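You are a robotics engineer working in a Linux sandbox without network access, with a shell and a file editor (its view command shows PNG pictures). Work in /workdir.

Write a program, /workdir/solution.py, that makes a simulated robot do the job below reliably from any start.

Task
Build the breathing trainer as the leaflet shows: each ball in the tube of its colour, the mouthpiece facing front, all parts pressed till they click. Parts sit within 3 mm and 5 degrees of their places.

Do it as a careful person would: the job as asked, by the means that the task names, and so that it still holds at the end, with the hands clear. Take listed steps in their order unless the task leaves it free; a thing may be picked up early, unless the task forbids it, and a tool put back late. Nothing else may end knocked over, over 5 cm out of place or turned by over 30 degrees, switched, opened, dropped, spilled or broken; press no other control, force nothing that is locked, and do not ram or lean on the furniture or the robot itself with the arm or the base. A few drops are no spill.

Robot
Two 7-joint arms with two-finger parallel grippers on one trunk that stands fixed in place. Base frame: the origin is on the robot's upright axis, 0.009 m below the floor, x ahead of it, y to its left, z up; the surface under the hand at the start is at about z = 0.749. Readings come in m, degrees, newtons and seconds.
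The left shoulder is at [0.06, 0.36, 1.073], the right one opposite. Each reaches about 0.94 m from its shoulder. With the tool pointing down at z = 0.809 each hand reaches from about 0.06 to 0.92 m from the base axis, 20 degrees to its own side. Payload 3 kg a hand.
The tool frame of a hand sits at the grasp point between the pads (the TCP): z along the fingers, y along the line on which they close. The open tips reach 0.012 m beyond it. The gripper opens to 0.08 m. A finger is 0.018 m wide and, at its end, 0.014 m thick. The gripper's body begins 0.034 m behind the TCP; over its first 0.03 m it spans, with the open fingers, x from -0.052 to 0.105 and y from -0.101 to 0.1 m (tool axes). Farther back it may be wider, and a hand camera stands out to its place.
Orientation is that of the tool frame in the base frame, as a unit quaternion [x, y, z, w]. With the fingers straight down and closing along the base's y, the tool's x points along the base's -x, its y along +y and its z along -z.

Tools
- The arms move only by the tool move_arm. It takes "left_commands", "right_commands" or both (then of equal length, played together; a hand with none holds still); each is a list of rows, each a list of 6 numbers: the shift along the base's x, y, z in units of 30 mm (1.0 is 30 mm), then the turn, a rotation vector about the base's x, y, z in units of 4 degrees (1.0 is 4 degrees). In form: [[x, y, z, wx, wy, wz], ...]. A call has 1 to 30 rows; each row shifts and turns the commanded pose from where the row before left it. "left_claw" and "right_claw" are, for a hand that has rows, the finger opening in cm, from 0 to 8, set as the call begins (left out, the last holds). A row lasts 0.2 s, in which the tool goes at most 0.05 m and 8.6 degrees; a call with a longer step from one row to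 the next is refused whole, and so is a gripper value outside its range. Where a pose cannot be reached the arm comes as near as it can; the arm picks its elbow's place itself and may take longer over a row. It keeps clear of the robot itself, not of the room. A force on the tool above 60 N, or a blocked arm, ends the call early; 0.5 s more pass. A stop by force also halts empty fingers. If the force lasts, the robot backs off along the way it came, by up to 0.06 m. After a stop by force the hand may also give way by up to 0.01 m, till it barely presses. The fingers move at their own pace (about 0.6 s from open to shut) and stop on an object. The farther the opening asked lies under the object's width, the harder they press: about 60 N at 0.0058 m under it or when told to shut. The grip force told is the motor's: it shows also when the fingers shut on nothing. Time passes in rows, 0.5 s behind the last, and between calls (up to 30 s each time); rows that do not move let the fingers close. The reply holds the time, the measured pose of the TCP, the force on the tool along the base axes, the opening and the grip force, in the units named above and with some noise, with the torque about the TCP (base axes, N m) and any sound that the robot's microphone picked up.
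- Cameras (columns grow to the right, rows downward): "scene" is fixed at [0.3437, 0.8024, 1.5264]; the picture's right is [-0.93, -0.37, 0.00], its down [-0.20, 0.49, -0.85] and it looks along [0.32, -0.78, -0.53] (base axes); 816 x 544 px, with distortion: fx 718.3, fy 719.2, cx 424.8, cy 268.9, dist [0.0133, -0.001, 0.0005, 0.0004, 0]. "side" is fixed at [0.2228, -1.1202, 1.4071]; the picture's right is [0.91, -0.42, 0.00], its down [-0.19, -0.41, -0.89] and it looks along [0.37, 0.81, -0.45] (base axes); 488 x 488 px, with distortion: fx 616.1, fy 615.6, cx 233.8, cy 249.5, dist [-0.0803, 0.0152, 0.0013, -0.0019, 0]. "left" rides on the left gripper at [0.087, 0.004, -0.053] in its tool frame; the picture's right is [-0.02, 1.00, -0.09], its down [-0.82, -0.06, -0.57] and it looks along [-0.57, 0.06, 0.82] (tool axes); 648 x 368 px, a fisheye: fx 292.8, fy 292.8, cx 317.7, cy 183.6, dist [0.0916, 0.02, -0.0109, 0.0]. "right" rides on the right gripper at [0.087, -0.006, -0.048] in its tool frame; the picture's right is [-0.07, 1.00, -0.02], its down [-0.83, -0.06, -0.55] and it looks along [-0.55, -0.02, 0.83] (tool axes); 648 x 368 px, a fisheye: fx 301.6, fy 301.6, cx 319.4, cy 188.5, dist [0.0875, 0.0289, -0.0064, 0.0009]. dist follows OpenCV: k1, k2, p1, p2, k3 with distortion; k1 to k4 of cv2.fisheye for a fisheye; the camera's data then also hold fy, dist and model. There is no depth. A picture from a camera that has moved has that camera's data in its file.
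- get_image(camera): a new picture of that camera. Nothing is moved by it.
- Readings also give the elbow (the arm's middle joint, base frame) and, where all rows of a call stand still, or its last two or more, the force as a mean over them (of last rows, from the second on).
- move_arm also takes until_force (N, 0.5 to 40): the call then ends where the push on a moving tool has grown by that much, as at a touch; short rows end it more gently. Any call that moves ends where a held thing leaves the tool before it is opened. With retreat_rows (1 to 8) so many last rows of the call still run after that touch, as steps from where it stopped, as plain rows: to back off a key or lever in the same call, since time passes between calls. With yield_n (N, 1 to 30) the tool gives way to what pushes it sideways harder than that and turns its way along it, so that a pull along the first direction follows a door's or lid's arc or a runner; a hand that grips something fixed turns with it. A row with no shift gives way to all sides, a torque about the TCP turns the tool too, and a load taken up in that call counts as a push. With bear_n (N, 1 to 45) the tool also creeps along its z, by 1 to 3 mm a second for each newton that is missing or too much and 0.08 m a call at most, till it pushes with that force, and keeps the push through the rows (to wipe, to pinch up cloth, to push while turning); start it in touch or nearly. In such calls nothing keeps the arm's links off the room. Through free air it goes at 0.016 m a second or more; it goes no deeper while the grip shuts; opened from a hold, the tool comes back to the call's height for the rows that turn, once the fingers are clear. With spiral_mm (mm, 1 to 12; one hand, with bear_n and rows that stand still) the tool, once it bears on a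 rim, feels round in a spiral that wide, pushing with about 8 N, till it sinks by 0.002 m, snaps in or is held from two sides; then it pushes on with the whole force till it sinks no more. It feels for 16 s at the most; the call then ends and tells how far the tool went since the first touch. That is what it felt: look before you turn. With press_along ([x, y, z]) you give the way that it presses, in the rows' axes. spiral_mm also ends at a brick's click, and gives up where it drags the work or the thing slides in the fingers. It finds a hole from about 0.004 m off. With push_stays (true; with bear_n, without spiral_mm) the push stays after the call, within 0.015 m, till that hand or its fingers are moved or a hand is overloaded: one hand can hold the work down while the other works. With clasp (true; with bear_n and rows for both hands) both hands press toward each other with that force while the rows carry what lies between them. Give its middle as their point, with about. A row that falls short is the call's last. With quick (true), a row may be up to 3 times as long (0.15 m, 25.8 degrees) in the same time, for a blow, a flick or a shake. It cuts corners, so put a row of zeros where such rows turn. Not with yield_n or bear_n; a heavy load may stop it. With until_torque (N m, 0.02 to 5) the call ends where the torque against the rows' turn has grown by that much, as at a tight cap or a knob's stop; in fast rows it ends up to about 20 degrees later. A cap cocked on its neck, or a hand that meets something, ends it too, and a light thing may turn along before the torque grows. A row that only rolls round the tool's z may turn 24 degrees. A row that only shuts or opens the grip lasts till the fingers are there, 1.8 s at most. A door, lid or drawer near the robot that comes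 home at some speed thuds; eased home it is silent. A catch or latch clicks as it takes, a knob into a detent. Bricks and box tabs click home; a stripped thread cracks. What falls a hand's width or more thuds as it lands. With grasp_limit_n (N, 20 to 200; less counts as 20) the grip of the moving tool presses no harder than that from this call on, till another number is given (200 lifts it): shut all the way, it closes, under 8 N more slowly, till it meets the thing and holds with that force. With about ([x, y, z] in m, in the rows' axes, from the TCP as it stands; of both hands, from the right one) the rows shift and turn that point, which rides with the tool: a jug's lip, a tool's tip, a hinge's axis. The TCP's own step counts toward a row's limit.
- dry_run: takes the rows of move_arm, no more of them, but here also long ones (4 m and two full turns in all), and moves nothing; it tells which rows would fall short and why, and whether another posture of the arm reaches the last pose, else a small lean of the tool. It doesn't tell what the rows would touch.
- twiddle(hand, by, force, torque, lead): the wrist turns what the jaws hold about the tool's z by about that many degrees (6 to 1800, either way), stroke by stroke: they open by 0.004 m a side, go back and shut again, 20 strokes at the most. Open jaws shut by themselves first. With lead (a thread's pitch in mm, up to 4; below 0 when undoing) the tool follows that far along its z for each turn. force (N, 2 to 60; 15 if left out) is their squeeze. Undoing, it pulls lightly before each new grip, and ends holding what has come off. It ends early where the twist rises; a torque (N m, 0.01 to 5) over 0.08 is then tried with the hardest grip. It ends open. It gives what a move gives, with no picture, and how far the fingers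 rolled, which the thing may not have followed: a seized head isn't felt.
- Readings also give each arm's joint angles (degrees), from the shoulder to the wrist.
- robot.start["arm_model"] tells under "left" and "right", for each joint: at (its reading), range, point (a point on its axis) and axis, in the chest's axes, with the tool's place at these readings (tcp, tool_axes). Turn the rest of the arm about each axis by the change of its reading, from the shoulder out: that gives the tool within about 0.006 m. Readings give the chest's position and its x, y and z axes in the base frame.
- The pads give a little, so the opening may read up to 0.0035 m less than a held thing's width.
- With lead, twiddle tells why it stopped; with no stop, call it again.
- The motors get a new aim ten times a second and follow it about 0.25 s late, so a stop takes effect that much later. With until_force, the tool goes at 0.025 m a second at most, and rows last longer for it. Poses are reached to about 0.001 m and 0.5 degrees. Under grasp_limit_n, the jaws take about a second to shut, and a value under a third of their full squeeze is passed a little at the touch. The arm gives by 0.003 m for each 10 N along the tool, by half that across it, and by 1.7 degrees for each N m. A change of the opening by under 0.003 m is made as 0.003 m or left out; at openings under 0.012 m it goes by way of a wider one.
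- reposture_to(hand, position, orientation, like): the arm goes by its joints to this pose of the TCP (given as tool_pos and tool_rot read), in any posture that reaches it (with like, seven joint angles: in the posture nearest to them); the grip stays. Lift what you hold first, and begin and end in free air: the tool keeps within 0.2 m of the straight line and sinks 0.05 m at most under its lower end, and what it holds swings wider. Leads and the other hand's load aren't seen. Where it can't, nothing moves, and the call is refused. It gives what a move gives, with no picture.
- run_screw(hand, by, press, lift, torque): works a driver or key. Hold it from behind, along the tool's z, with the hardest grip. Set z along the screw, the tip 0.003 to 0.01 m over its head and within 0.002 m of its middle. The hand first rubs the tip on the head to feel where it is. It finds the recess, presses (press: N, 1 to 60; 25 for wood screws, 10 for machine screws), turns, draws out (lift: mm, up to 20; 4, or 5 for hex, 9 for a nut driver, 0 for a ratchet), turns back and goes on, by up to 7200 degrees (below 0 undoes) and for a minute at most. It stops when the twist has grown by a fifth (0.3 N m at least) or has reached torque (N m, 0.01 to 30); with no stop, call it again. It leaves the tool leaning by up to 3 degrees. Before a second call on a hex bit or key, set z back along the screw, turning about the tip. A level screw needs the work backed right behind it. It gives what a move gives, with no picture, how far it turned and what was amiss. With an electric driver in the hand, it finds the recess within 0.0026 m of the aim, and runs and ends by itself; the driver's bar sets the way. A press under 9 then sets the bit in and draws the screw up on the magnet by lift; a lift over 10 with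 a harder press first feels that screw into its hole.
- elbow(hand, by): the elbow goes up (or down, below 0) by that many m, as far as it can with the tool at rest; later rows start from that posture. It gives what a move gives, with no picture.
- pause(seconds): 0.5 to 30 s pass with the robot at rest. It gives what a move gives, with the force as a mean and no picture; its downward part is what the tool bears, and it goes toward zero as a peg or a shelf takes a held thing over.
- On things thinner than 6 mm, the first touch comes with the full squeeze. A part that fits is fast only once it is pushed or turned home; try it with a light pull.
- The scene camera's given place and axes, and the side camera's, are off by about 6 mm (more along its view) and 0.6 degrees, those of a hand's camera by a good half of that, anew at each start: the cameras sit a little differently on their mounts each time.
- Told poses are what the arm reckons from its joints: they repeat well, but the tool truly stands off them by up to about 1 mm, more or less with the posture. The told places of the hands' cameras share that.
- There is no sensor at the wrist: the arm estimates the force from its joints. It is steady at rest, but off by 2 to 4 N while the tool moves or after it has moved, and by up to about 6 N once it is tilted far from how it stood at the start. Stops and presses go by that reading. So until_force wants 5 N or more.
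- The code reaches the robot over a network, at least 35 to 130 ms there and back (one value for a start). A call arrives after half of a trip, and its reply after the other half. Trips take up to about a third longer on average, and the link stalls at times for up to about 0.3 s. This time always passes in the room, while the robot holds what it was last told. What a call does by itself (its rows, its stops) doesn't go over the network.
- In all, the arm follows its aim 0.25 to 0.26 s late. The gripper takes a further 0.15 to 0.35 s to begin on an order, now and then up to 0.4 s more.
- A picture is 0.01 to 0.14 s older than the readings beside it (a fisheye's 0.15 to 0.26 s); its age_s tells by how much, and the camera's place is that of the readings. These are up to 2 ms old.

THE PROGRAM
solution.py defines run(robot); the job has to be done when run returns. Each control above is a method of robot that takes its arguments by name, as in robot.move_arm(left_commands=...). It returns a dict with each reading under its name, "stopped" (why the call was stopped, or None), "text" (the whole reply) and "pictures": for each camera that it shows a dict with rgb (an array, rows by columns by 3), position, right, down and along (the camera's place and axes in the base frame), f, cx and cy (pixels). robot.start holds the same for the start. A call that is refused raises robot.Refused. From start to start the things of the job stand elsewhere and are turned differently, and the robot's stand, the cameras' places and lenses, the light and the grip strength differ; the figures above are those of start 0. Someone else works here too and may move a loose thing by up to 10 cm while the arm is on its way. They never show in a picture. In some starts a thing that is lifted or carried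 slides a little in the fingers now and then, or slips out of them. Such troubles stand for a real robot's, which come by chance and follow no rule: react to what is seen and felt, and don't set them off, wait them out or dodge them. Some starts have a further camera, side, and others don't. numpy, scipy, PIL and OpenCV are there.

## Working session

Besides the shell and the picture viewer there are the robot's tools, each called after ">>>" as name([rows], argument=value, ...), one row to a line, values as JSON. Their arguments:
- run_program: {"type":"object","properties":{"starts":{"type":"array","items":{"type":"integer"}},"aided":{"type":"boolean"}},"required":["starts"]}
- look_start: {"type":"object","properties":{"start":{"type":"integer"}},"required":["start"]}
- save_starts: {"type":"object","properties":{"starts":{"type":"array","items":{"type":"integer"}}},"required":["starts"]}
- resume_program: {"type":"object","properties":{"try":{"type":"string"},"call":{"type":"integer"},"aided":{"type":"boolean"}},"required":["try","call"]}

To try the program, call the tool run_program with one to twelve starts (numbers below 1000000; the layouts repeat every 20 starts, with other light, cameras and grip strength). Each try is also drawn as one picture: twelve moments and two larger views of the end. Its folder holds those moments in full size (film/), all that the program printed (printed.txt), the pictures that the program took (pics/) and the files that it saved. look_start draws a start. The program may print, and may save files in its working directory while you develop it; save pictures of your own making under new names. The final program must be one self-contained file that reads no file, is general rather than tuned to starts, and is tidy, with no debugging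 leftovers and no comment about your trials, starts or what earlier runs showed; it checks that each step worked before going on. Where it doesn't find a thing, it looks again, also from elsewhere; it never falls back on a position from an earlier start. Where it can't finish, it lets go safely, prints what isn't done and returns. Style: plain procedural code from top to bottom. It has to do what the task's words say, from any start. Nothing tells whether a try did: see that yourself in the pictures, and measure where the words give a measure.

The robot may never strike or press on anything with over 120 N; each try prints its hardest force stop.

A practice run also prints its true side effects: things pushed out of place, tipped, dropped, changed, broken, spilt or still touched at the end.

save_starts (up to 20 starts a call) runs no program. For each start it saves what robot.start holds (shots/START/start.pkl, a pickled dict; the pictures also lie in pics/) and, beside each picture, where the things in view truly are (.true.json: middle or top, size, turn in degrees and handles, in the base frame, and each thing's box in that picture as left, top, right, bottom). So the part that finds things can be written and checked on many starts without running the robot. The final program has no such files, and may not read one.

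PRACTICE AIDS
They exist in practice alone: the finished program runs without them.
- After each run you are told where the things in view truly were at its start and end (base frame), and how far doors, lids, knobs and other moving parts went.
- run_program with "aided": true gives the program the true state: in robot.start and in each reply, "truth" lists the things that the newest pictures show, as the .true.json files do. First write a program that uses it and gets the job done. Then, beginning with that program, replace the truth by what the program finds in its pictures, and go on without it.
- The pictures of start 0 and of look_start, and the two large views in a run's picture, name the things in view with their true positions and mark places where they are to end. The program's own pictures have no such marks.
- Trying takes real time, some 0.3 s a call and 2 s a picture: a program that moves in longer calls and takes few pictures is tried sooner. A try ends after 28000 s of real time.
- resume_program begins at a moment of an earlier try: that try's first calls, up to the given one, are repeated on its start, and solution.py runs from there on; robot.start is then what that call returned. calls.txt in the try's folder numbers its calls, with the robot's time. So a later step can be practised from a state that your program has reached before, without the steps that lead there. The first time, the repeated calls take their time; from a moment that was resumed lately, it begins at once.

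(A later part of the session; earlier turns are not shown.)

```bash
cd /workdir && cat src/p1_basics.py src/p5_room.py src/p8_handle.py
```

```text
"""Builds the breathing trainer: tubes, balls, top, filter and mouthpiece, in the leaflet's order.

Parts are found by colour and measured by fitting their outlines in the hand cameras' pictures.
Lengths are in metres, angles in degrees, poses are 4 x 4 matrices in the base frame.
"""
from itertools import permutations, product

import cv2
import numpy as np
from scipy import ndimage
from scipy.spatial import ConvexHull, cKDTree
from scipy.spatial.transform import Rotation

HANDS = ("left", "right")
OTHER = {"left": "right", "right": "left"}
SIDE = {"left": 1.0, "right": -1.0}
COLOURS = ("red", "yellow", "green")
EX, EY, UP = np.eye(3)
FINGERS_DOWN = np.diag([-1.0, 1.0, -1.0])


class Setback(Exception):
    """A step did not work as planned."""


# ---------------------------------------------------------------- geometry

def unit(v):
    v = np.asarray(v, float)
    return v / (np.linalg.norm(v, axis=-1, keepdims=True) + 1e-12)


def turn(axis, degrees):
    return Rotation.from_rotvec(np.radians(degrees) * np.asarray(axis, float)).as_matrix()


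def frame(rotation=np.eye(3), position=(0.0, 0.0, 0.0)):
    pose = np.eye(4)
    pose[:3, :3] = rotation
    pose[:3, 3] = position
    return pose


def shifted(pose, by):
    pose = np.array(pose)
    pose[..., :3, 3] += by
    return pose


def apply(pose, points):
    return np.asarray(points, float) @ pose[:3, :3].T + pose[:3, 3]


def unapply(pose, points):
    return (np.asarray(points, float) - pose[:3, 3]) @ pose[:3, :3]


def angle_between(a, b):
    return np.degrees(np.arccos(np.clip(np.sum(unit(a) * unit(b), axis=-1), -1, 1)))


def heading(v):
    return np.degrees(np.arctan2(v[..., 1], v[..., 0]))


def wrap(degrees):
    return (degrees + 180.0) % 360.0 - 180.0


def swing(a, b):
    """The least rotation that takes direction a to direction b."""
    axis = np.cross(a, b)
    if np.linalg.norm(axis) < 1e-9:
        axis = np.cross(a, [0.6, 0.8, 0.0])
    return turn(unit(axis), angle_between(a, b))


def twist_between(a, b):
    """The rotation vector that takes pose a to pose b."""
    return Rotation.from_matrix(b[:3, :3] @ a[:3, :3].T).as_rotvec(degrees=True)


def ramp(x, low, high):
    return np.clip((x - low) / (high - low), 0.0, 1.0)


def best_first(scored):
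    return sorted(scored, key=lambda entry: -entry[0])


def cheapest(*plans):
    return min(plans, key=lambda plan: plan[0])


# ---------------------------------------------------------------- room for the hand

FINGER_BOXES = 6
FINGER_TIP = 0.012


def hand_boxes(job, hand, width):
    """Lower and upper corners of boxes that cover the hand, in its tool frame; the fingers come first."""
    inner = 500 * width
    finger = [((-9, inner, -10), (9, inner + 14, 1000 * FINGER_TIP)),
              ((-10, inner + 2, -24), (10, inner + 21, -10)),
              ((-11, inner + 2, -40), (11, inner + 27, -24))]
    finger += [((x0, -y1, z0), (x1, -y0, z1)) for (x0, y0, z0), (x1, y1, z1) in finger]
    lens = 1000 * job["lenses"][hand][:3, 3]
    body = [((-21, -102, -70), (21, 102, -37)),
            ((-31, -104, -110), (31, 104, -70)),
            ((-52, -20, -76), (-21, 20, -34)),
            (lens - (17, 16, 9), lens + (17, 16, 9)),
            (lens - (9, 16, 17), lens + (9, 16, 17)),
            ((21, -12, -100), (80, 12, -52)),
            ((-55, -55, -200), (55, 55, -110))]
    boxes = np.array(finger + body) / 1000
    return boxes[:, 0], boxes[:, 1]


def stereo_points(job, views):
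    """Points on textured surfaces in the first picture's camera frame, from pictures a few centimetres apart."""
    u, v = np.meshgrid(np.arange(-262, 262) / 250, np.arange(-154, 154) / 250)
    angle, eye = np.hypot(u, v), camera_pose(job, views[0])
    rays = np.dstack([u * np.sinc(angle / np.pi), v * np.sinc(angle / np.pi), np.cos(angle)])
    few_rays = cv2.resize(rays, None, fx=0.25, fy=0.25, interpolation=cv2.INTER_AREA)
    roots = [np.sqrt(view["rgb"].astype(np.float32) + 10) for view in views]
    details = [cv2.GaussianBlur(root, (0, 0), 0.8) - cv2.GaussianBlur(root, (0, 0), 2.5) for root in roots]

    def laid_on_rays(k, nearness):
        pixels = project(job, views[k], apply(eye, few_rays / nearness)).astype(np.float32)
        return cv2.remap(details[k], cv2.resize(pixels, None, fx=4, fy=4), None, cv2.INTER_LINEAR)

    def energy(image):
        return cv2.blur(image * image, (7, 7))[::2, ::2].sum(2)

    first, levels = laid_on_rays(0, 1.0), np.arange(0.05, 8.5, 0.07)
    costs = np.array([sum(energy(laid_on_rays(k, level) - first) for k in range(1, len(views))) for level in levels])
    best, least = costs.argmin(0), costs.min(0)
    rival = np.where(np.abs(np.arange(len(levels))[:, None, None] - best) > 3, costs, np.inf).min(0)
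    own = (first[::2, ::2] ** 2).sum(2)
    sure = ((least < 0.8 * energy(first)) & (rival > 2 * least) & (best > 15) & (best < len(levels) - 1)
            & (own > 0.7 * energy(first)) & (own > 8 * np.median(own)))
    before, here, after = (costs[(best[sure] + k,) + np.nonzero(sure)] for k in (-1, 0, 1))
    nearness = levels[best[sure]] + 0.035 * (before - after) / (before - 2 * here + after + 1e-9)
    return rays[::2, ::2][sure] / nearness[:, None]


def thinned(points, spacing):
    return points[np.unique(np.round(points / spacing), axis=0, return_index=True)[1]]


def obstacles(job, *but):
    """Points on the clutter and on the parts that are not in a hand."""
    but += tuple(hold["name"] for hold in job["held"].values())
    return np.vstack([job["clutter"]] + [apply(pose, job["models"][name]["skin"])
                                         for name, pose in job["poses"].items() if name not in but])


def lowest_point(boxes, tools):
    low, high = boxes
    upward = tools[:, 2, :3]
    return tools[:, 2, 3] + (upward @ (low + high).T - np.abs(upward) @ (high - low).T).min(1) / 2


def clearance(boxes, tools, points, enough=0.03):
    """For each tool pose, the least gap between points and boxes that ride on the tool."""
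    low, high = boxes
    middle, half = (low.min(0) + high.max(0)) / 2, (high.max(0) - low.min(0)) / 2 + enough
    gaps = np.full(len(tools), enough)
    for k, tool in enumerate(tools):
        local = unapply(tool, points)
        for axis in (2, 0, 1):
            local = local[np.abs(local[:, axis] - middle[axis]) < half[axis]]
        beyond = np.maximum(low.T[..., None] - local.T[:, None], local.T[:, None] - high.T[..., None])
        gaps[k] = (np.linalg.norm(np.maximum(beyond, 0), axis=0) + np.minimum(beyond.max(0), 0)).min(initial=enough)
    return gaps


def forearm_line(job, hand, joints):
    """For each posture, the middles of balls that cover wrist and forearm; the two join in a bulge at one side."""
    tools, axes, places = forward(job["arms"][hand], joints)
    forearm = np.linspace(places[:, 4], places[:, 3], 6)[:4]
    return np.array([tools[:, :3, 3] - 0.21 * tools[:, :3, 2], *forearm, *(forearm[:2] - 0.04 * SIDE[hand] * axes[:, 5])])


def arm_clearance(job, hand, joints, points):
    """For each posture, the least gap that wrist and forearm leave to points and to the bench."""
    line = forearm_line(job, hand, joints)
    gaps = cKDTree(points).query(line, eps=0.05, distance_upper_bound=0.13)[0]
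    return np.minimum(gaps, line[..., 2] - job["bench"]).min(0) - 0.085


# ---------------------------------------------------------------- moving about

def hand_points(job, hand, width):
    low, high = hand_boxes(job, hand, width)
    lattices = [np.meshgrid(*(np.linspace(a, b, int((b - a) / (0.005 if k < FINGER_BOXES else 0.014)) + 2)
                              for a, b in zip(low[k], high[k]))) for k in range(len(low))]
    return np.vstack([np.stack(lattice, -1).reshape(-1, 3) for lattice in lattices])


def arm_points(job, hand):
    """Points on a hand, its wrist and its forearm as they stand."""
    balls = forearm_line(job, hand, joint_angles(job, hand)[None]) + thinned(sphere(0.075, 0), 0.03)
    return np.vstack([apply(tool_pose(job, hand), hand_points(job, hand, opening(job, hand))), balls.reshape(-1, 3)])


def height_map(job, floor, radius):
    """For each cell, the top of what stands within a radius of it, or a floor."""
    points, heights = obstacles(job), np.full(GRID.shape[:2], floor)
    np.maximum.at(heights, cell_of(points), points[:, 2])
    return cv2.dilate(heights, cv2.getStructuringElement(cv2.MORPH_ELLIPSE, [2 * round(radius / CELL) + 1] * 2))


def free_heights(job, hand, tools, floor):
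    """For tool poses, the height from which hand, load and forearm pass over what is under them, and over a floor."""
    body = [thinned(hand_points(job, hand, opening(job, hand)), 0.01), thinned(sphere(0.075, -0.21), 0.02)]
    if hand in job["held"]:
        hold = job["held"][hand]
        body.append(thinned(apply(hold["pose"], job["models"][hold["name"]]["skin"]), 0.007))
    body, heights = np.vstack(body), height_map(job, floor, 0.02)
    placed = (apply(tool, body) for tool in tools)
    for_hand = 0.02 + np.array([np.max(heights[cell_of(points)] - points[:, 2]) for points in placed])
    joints, strain = inverse(job, hand, tools)
    line = forearm_line(job, hand, joints)
    for_arm = np.max(height_map(job, job["bench"], 0.07)[cell_of(line)] - line[..., 2], 0)
    for_arm += 0.08 + 0.05 * ramp(lean_of(tools), 10, 45)  # a leaning wrist sinks when the elbow drifts
    return tools[:, 2, 3] + np.maximum(for_hand, np.where(np.isfinite(strain), for_arm, -np.inf))


def cheapest_cells(costs, first, last):
    """The cheapest chain of neighbouring cells between two cells of a grid."""
    total = np.full(costs.shape, np.inf)
    total[last] = 0.0
    steps = np.hypot(*np.mgrid[-1:2, -1:2])
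    for _ in range(2 * sum(costs.shape)):
        total = np.minimum(total, costs + ndimage.grey_erosion(total, structure=-steps, mode="constant", cval=np.inf))
    chain, padded = [first], np.pad(total, 1, constant_values=np.inf)
    while chain[-1] != last:
        row, column = chain[-1]
        down, right = divmod((padded[row:row + 3, column:column + 3] + steps + 9e9 * (steps == 0)).argmin(), 3)
        chain.append((row + down - 1, column + right - 1))
    return tuple(np.array(chain).T)


def overhead(job, hand, tool, height):
    """A reachable pose at a height over a tool pose, drawn in as far as needed, and its joint angles."""
    inward = -unit(shoulder_to_wrist(job["arms"][hand], tool) * [1, 1, 0])
    tools = np.array([shifted(tool, UP * max(0.0, height - tool[2, 3]) + inward * pull)
                      for pull in (0.0, 0.01, 0.025, -0.025, 0.05, -0.05, 0.1)])
    joints, strain = inverse(job, hand, tools)
    k = np.isfinite(strain).argmax()
    return tools[k], joints[k]


def way_to(job, hand, goal):
    """Poses that lead to above a goal, clear of the other arm. A load goes low, and round things rather than over."""
    start, loaded = tool_pose(job, hand), hand in job["held"]
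    ends = inverse(job, hand, [start, goal])[0]
    line = np.linspace(*ends, int(np.abs((ends[1] - ends[0]) / [1.7, 2.5, 2.5, 2.5, 6, 6, 7]).max()) + 2)
    line = forward(job["arms"][hand], line)[0]
    line[0], line[-1] = start, goal
    aside = np.cross(UP, goal[:3, 3] - start[:3, 3])
    floor = job["bench"] + 0.12 * (not loaded and np.linalg.norm(aside) > 0.1)
    other = thinned(arm_points(job, OTHER[hand]), 0.02)
    for spread in (0, 9):
        offsets = 0.02 * np.arange(-spread, spread + 1)
        tools = np.vstack([shifted(line, offset * unit(aside)) for offset in offsets])
        needed = free_heights(job, hand, tools, floor)
        near_ends = [end[2, 3] - (3 if loaded else 1) * np.linalg.norm((tools - end)[:, :2, 3], axis=1)
                     for end in (start, goal)]
        tools[:, 2, 3] = np.max([needed] + near_ends, 0, initial=0 if loaded else min(start[2, 3], goal[2, 3]))
        joints, strain = inverse(job, hand, tools)
        gaps = np.minimum(clearance(hand_boxes(job, hand, opening(job, hand)), tools, other),
                          arm_clearance(job, hand, joints, other))
        costs = np.minimum(strain, 50) + 50 * ramp(gaps, 0.02, -0.01) + 40 * (needed - needed.min())
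        if loaded:
            costs += 8 * edge_risk(job, tools[:, :3, 3]) + 10 * ramp(within_bench(job, tools[:, :3, 3]), 0.04, -0.02)
        chain = cheapest_cells(costs.reshape(len(offsets), -1), (spread, 0), (spread, len(line) - 1))
        way = tools.reshape(len(offsets), -1, 4, 4)[chain]
        if costs.max() < (1.5 if loaded else 12):
            break
    way[:, 2, 3] = ndimage.grey_closing(ndimage.maximum_filter1d(way[:, 2, 3], 3), 5)
    return list(way)


def steer(job, hand, goal, **options):
    """Goes straight to a pose and takes out what is left of the error."""
    for _ in range(3):
        if not move(job, hand, [goal], **options):
            raise Setback("the %s hand was stopped on its way" % hand)
        tool = tool_pose(job, hand)
        if np.linalg.norm(tool[:3, 3] - goal[:3, 3]) < 0.0015 and np.abs(tool - goal).max() < 0.015:
            return
    raise Setback("the %s hand falls short of a pose" % hand)


def reposture(job, hand, tool, joints):
    call(job, "reposture_to", hand=hand, position=tool[:3, 3].tolist(), like=joints.tolist(),
         orientation=Rotation.from_matrix(tool[:3, :3]).as_quat().tolist())


def follow(job, hand, way, goal):
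    """Goes along a way, and from its end gently down to a goal."""
    way = way + [shifted(goal, min(0.02, way[-1][2, 3] - goal[2, 3]) * UP)]
    if not move(job, hand, way, 0.022 if hand in job["held"] else 0.04):
        raise Setback("the %s hand was stopped on its way" % hand)
    steer(job, hand, goal, until_force=12)


def travel(job, hand, goal):
    """Takes a hand to a pose, past whatever stands between."""
    way = way_to(job, hand, goal)
    if not in_reach(job, hand, way + [goal]):
        move(job, hand, [overhead(job, hand, way[0], job["bench"] + 0.34)[0]])
        reposture(job, hand, *overhead(job, hand, goal, job["bench"] + 0.34))
        way = way[-1:]
    follow(job, hand, way, goal)


def park(job, hand):
    """Takes a hand out of the way, and its arm back to the usual posture."""
    place = frame(tool_rotation(25 * SIDE[hand]), (0.56, 0.6 * SIDE[hand], job["bench"] + 0.33))
    if np.abs(tool_pose(job, hand) - place).max() > 0.02:
        travel(job, hand, place)
        joints = inverse(job, hand, place)[0][0]
        if np.abs(joint_angles(job, hand) - joints).max() > 35:
            reposture(job, hand, place, joints)
            steer(job, hand, place)


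# ---------------------------------------------------------------- handling

HARDEST_PRESS = 53.0
EDGE_GAP = 0.035  # the trainer is kept at least this far from the bench's edge


def still_holds(job, hand):
    return hand in job["held"] and opening(job, hand) > 0.6 * job["held"][hand]["width"]


def grip(job, hand, name, width):
    """Shuts the fingers on a part and checks that they stop at its width."""
    set_fingers(job, hand, 0.0, grasp_limit_n=30 if "ball" in name else 200)
< truncated lines 345-397 >
...], job["models"][hold["name"]]["corners"]
    if "ball" in name:
        return False
    pose, agreed = fit(job, name, tool @ hold["pose"], views, tool, [0.0001] * 3 + [0.02] * 3, (3, 2))
    rival, slid = slid_pose(job, hand, views)
    far = np.linalg.norm(apply(slid, corners) - apply(pose, corners), axis=1).max() > 0.004
    proven = rival > max(agreed + 0.03, 0.3) if len(views) > 1 else far and rival > agreed + 0.25
    job["poses"][name] = slid if proven else pose
    hold["pose"] = np.linalg.inv(tool) @ job["poses"][name]
    return far and rival > agreed + 0.1


def check_hold(job, hand, doubt):
    """Looks at what a hand holds; in doubt, also from the side with the other hand. Gives the pictures."""
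    views = [take_picture(job, hand)]
    if measure_hold(job, hand, views) or doubt:
        middle = middle_of(job, job["held"][hand]["name"])
        views += peek(job, OTHER[hand], middle, unit(middle - camera_pose(job, views[0])[:3, 3]))
        measure_hold(job, hand, views)
    return views


def pick(job, name, route, views):
    """Takes a part up, after a last look from just above it."""
    hand, width = route["hand"], route["width"]
    park(job, OTHER[hand])
    set_fingers(job, hand, width + PLAY)
    travel(job, hand, job["poses"][name] @ route["grasp"] @ frame(position=-HOVER * UP))
    view = take_picture(job, hand)
    pose = fit_on_bench(job, name, job["poses"][name], views + [view], (4, 2))[0]
    if fit_on_bench(job, name, pose, [view], (3, 2))[1] < 0.3:
        raise Setback("the %s is no longer where it was" % name)
    set_pose(job, name, pose)
    tool = above_floor(job, name, pose, (pose @ route["grasp"])[None], width)[0][0]
    if move(job, hand, [tool @ frame(position=-0.025 * UP)], until_force=8):
        move(job, hand, [tool], until_force=8)
    leeway = min(0.004 + 0.0015 * len(job["misses"]), 0.011)
    job["misses"].extend(finger_ends(tool_pose(job, hand), width))
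    if np.linalg.norm((tool_pose(job, hand) - tool)[:3, 3]) > leeway:
        back_off(job, hand)
        raise Setback("the fingers met something on their way to the %s" % name)
    grip(job, hand, name, width)
    job["misses"].clear()
    take_hold(job, hand, name)
    steer(job, hand, shifted(tool, 0.025 * UP), pace=0.008)
    measure_hold(job, hand, [take_picture(job, hand)])


def hand_over(job, giver, grasps, costs):
    """Passes a part, low over a free place, to the other hand, which takes it by a grasp that suits its seat."""
    hold, taker = job["held"][giver], OTHER[giver]
    name, give = hold["name"], np.linalg.inv(hold["pose"])
    cost, k, pose = plan_handover(job, giver, give, hold["width"], grasps, costs, 20)
    if not np.isfinite(cost):
        raise Setback("the %s can't be passed on as it is held" % name)
    grasp, width = grasps["tool"][k], grasps["width"][k]
    places = [spot + height * UP for _, spot in free_spots(job, obstacles(job), 0.04, 6, (0.68, 0.0, job["bench"]))
              for height in (0.08, 0.13, 0.19, 0.26)]
    pose = cheapest((cost + 1.0, pose), meeting(job, giver, give, grasp, places))[1]
    travel(job, giver, pose @ give)
    set_fingers(job, taker, width + PLAY)
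    travel(job, taker, pose @ grasp @ frame(position=-HOVER * UP))
    measure_hold(job, giver, [take_picture(job, hand) for hand in HANDS])
    tools = [job["poses"][name] @ grasp @ frame(position=-back * UP) for back in (0.0, 0.002, 0.004)]
    free = hand_gaps(job, giver, tool_pose(job, giver), hold["width"], tools, width) > 0.0005
    if not free.any():
        raise Setback("the %s has slid too far to be passed on" % name)
    tool = tools[free.argmax()]
    steer(job, taker, tool @ frame(position=-0.03 * UP), until_force=10)
    steer(job, taker, tool, until_force=10)
    grip(job, taker, name, width)
    take_hold(job, taker, name)
    job["held"][taker]["lay"] = hold["lay"]
    let_go(job, giver, PLAY)
    park(job, giver)


def get_hold(job, name, route, views):
    """Picks a part up and, if the route says so, passes it on. Gives the hand that holds it then."""
    pick(job, name, route, views)
    if route["onward"]:
        hand_over(job, route["hand"], *route["onward"])
    return next(iter(job["held"]))


def spare_places(job, name, lay, keep_free):
    """Goals (cost and pose) at which a part can wait in easy reach, upright or as it lay."""
    model, goals = job["models"][name], []
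    front = heading(job["poses"]["base"][:3, 0]) if job["fitted"] else -90.0
    points = np.vstack([obstacles(job, name), keep_free])
    for extra, rotation in [(0.0, np.eye(3))] + [(1.0, lay[:3, :3])] * bool(lay[2, 2] < 0.9):
        radius = np.linalg.norm(((model["corners"] - model["middle"]) @ rotation.T)[:, :2], axis=1).max()
        for cost, spot in free_spots(job, points, radius, 4, lay[:3, 3]):
            for yaw in [0] if model["round"] and not extra else range(-180, 180, 30):
                goals.append((cost + extra + abs(yaw) / 90 * (not extra),
                              resting(job, name, turn(UP, front + yaw) @ rotation, spot)))
    return goals


def feel_down(job, hand, goal):
    """Goes slowly toward a pose till the tool meets something. Tells whether it did."""
    job["idle"] = np.array(job["reading"][hand + "_ft_force"])
    return not move(job, hand, [goal], pace=0.002, until_force=6)


def put_down(job, hand, goals):
    """Sets what a hand holds on the bench, by touch."""
    for first in (True, False):
        cost, tool = placing(job, hand, goals)
        if not np.isfinite(cost):
            raise Setback("there is no place to put the %s down" % job["held"][hand]["name"])
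        if first or np.abs(shifted(tool, 0.03 * UP) - tool_pose(job, hand)).max() > 0.025:
            travel(job, hand, shifted(tool, 0.03 * UP))
        if first:
            measure_hold(job, hand, [take_picture(job, hand)])
    feel_down(job, hand, shifted(tool, -0.005 * UP))
    let_go(job, hand)


def touch(job, hand, tool, width, beyond):
    """Lowers the fingertips to a pose and beyond till they meet something. Tells whether they did."""
    park(job, OTHER[hand])
    set_fingers(job, hand, width)
    travel(job, hand, shifted(tool, 0.02 * UP))
    return feel_down(job, hand, shifted(tool, -beyond * UP))


def nudge(job, hand, step, twist=(0.0, 0.0, 0.0), count=1):
    """Shifts and turns the pose that the arm aims at, which lies beyond a pressing tool. Tells whether it went."""
    rows = [(np.append(step / 0.03, np.divide(twist, 4.0)) / count).tolist()] * count
    return not call(job, "move_arm", **{hand + "_commands": rows})["stopped"]


def press(job, hand, limit, lowest, spin=0.0):
    """Pushes straight down till a little past a click, or to a force or a height; turns by spin; then eases off.

    The arm bends under the push, so its sideways force and its turn are taken out as it goes."""
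    start, aimed, turned = tool_pose(job, hand), np.zeros(3), np.zeros(3)
    tool, force = start, force_on(job, hand)
    while tool[2, 3] > lowest and force[2] < limit and aimed[2] > -0.06:
        step = 0.00015 * force + 0.3 * (start - tool)[:3, 3]
        step[2] = -np.clip((limit - force[2]) / 5000, 0.001, 0.002)
        twist = 0.7 * twist_between(tool, start)
        if not nudge(job, hand, step, twist):
            return
        aimed, turned, tool, force = aimed + step, turned + twist, tool_pose(job, hand), force_on(job, hand)
        if job["clicked"] and not spin:
            limit = min(limit, force[2] + 3)
    if not spin or nudge(job, hand, np.zeros(3), spin * UP, 12):
        nudge(job, hand, (tool - start)[:3, 3] - aimed, twist_between(start, tool) - turned, 6)


def grip_in_place(job, name, goal):
    """Grips a part of the trainer by a grasp that also suits a goal. Gives the hand."""
    route = plan_route(job, name, [(0.0, goal)], False, name != "base")
    if not route or touch(job, route["hand"], job["poses"][name] @ route["grasp"], route["width"] + PLAY, 0.0):
        raise Setback("there is no room to grip the %s" % name)
    grip(job, route["hand"], name, route["width"])
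    return route["hand"]


def room_to_slide(job, name, way, points):
    """The least gap, seen from above, that a part keeps to points when it slides along a way."""
    skin, others = apply(job["poses"][name], job["models"][name]["skin"]), cKDTree(points[:, :2])
    return min(others.query((skin + share * way)[:, :2])[0].min() for share in (0.35, 0.7, 1.0))


def plan_drag(job, name):
    """How a fingertip best slides a flat part toward the arms: cost, hand, tool pose and way."""
    points, middle, best = obstacles(job, name), middle_of(job, name), (np.inf, None, None, None)
    height = apply(job["poses"][name], job["models"][name]["skin"])[:, 2].max()
    for length, bearing in product((0.13, 0.09, 0.05), range(90, 271, 15)) if name == "top" else []:
        way = length * turn(UP, bearing) @ EX
        room = room_to_slide(job, name, way, points)
        extra = 30 * max(0.72, reach_to(job, middle + way)) + 4 * ramp(room, 0.04, 0)
        if room > 0.005 and within_bench(job, middle + way) > 0.07 and extra < best[0]:
            spots = [middle + ahead * unit(way) for ahead in (0.014, 0.03, 0.045)]
            spots = [np.append(spot[:2], height) for spot in spots if gap_to(job, name, spot) < -0.007]
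            cost, hand, tool = fingertip_pose(job, spots, 0.01, points, range(-60, 61, 15), ways=[way])
            best = cheapest(best, (cost + extra, hand, tool, way))
    return best


def drag(job, name):
    """Slides a flat part toward the arms under a fingertip. Tells whether there was a way to."""
    cost, hand, tool, way = plan_drag(job, name)
    if not np.isfinite(cost):
        return False
    if touch(job, hand, tool, 0.01, 0.006):
        move(job, hand, [shifted(tool_pose(job, hand), way)], pace=0.005, bear_n=7, press_along=[0, 0, -1])
        job["poses"][name] = shifted(job["poses"][name], way)
    steer(job, hand, shifted(tool_pose(job, hand), 0.04 * UP))
    return True


def edge_gap(job, base):
    """How far a base stands from the bench's front edge."""
    return within_bench(job, apply(base, job["models"]["base"]["corners"])).min()


def site_cost(job, base):
    """What speaks against working on a base in a pose: its reach, its turn and the bench's edge."""
    reach = np.sum(((base[:2, 3] - (0.64, 0.0)) / (0.07, 0.1)) ** 2)
    edge = 4 * edge_risk(job, apply(base, job["models"]["base"]["corners"])).max() + 10 * ramp(edge_gap(job, base), 0.06, 0.0)
    return reach + (wrap(heading(base[:3, 0]) + 90) / 25) ** 2 + edge


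def trainer_slides(job):
    """Free straight ways along which the trainer can slide to another place of work, each after its cost."""
    base, points = job["poses"]["base"], obstacles(job, "base", *job["fitted"])
    points = thinned(points[np.linalg.norm(points - base[:3, 3], axis=1) < 0.6] * (1, 1, 0), 0.003)
    ways = [np.array([x, y, base[2, 3]]) - base[:3, 3]
            for x, y in product(np.linspace(0.6, 0.72, 5), np.linspace(-0.2, 0.2, 9))]
    return [(site_cost(job, shifted(base, way)) + 10 * np.linalg.norm(way), way) for way in ways
            if edge_gap(job, shifted(base, way)) > EDGE_GAP + 0.01 and room_to_slide(job, "base", way, points) > 0.012]


def slide_trainer(job, slides):
    """Slides the trainer along the cheapest of some ways. Tells whether there was one."""
    cost, way = cheapest((np.inf, None), *slides)
    if not np.isfinite(cost):
        return False
    before = job["poses"]["base"]
    locate(job, "base")
    if np.linalg.norm((job["poses"]["base"] - before)[:3, 3]) > 0.01:
        raise Setback("the base is no longer where it was")
    handle = "filter" if "filter" in job["fitted"] else "base"
    hand = grip_in_place(job, handle, job["poses"][handle])
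    start = tool_pose(job, hand)
    move(job, hand, [shifted(start, way)], pace=0.005, until_force=15)
    set_pose(job, "base", shifted(job["poses"]["base"], (tool_pose(job, hand) - start)[:3, 3] * [1, 1, 0]))
    let_go(job, hand)
    locate(job, "base")
    return True


def relocate(job, name, goals, views, may_hand_over=False):
    """Carries a part to one of some goals on the bench. Tells whether there was a way to."""
    route = plan_route(job, name, goals, may_hand_over)
    if route:
        put_down(job, get_hold(job, name, route, views), goals)
    return bool(route)


def stand_up(job, name, views):
    """Sets a lying part upright on a free place between the arms. Tells whether there was a way to."""
    goals = spare_places(job, name, frame(position=(0.6, 0.0, job["bench"])), work_area(job, job["poses"]["base"]))
    return job["poses"][name][2, 2] < 0.9 and "ball" not in name and relocate(job, name, goals, views, True)


def move_aside(job, name, keep_free):
    """Brings a loose part to a free place in easy reach. Tells whether there was a way to."""
    views = locate(job, name)
    return relocate(job, name, spare_places(job, name, job["poses"][name], keep_free), views) or drag(job, name)


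def work_area(job, base):
    """Points on the bench under and round a base, where the hands need room."""
    x, y = np.meshgrid(np.arange(-0.1, 0.101, 0.01), np.arange(-0.14, 0.081, 0.01))
    return apply(base, np.stack([x.ravel(), y.ravel(), 0 * x.ravel()], 1) * job["scale"])


def note_loss(job, name):
    """Guesses where a part is that left the hand: in its seat if it was over it, else on the bench."""
    pose, model = job["poses"][name], job["models"][name]
    if name != "base" and np.linalg.norm((seat_of(job, name)[0] - pose)[:2, 3]) < 0.012:
        set_fitted(job, job["fitted"], [name])
    else:
        rest = max(model["rests"], key=lambda rest: rest @ pose[2, :3])
        set_pose(job, name, resting(job, name, swing(pose[:3, :3] @ rest, UP) @ pose[:3, :3], middle_of(job, name)))


def free_hands(job):
    """Lifts the hands off the work and sets down what one still holds."""
    call(job, "pause", seconds=1.0)
    for hand in sorted(HANDS, key=lambda hand: hand in job["held"]):
        if hand in job["held"] and (job["clicked"] or not still_holds(job, hand)):
            hold = job["held"].pop(hand)
            set_fingers(job, hand, hold["width"] + 0.007)
            note_loss(job, hold["name"])
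        if hand in job["held"]:
            hold = job["held"][hand]
            move(job, hand, [shifted(tool_pose(job, hand), 0.02 * UP)], pace=0.01)
            keep_free = work_area(job, job["poses"]["base"])[:0 if hold["name"] == "base" else None]
            goals = spare_places(job, hold["name"], hold["lay"], keep_free) + [(6.0, hold["lay"])]
            put_down(job, hand, [(cost + 1.5 * job["dice"].random(), goal) for cost, goal in goals])
        elif tool_pose(job, hand)[2, 3] < job["bench"] + 0.3:
            if job["reading"][hand + "_grasp_force"] > 5:
                set_fingers(job, hand, opening(job, hand) + 0.007)
            move(job, hand, [tool_pose(job, hand) @ frame(position=-0.03 * UP)], pace=0.01)
        park(job, hand)
```

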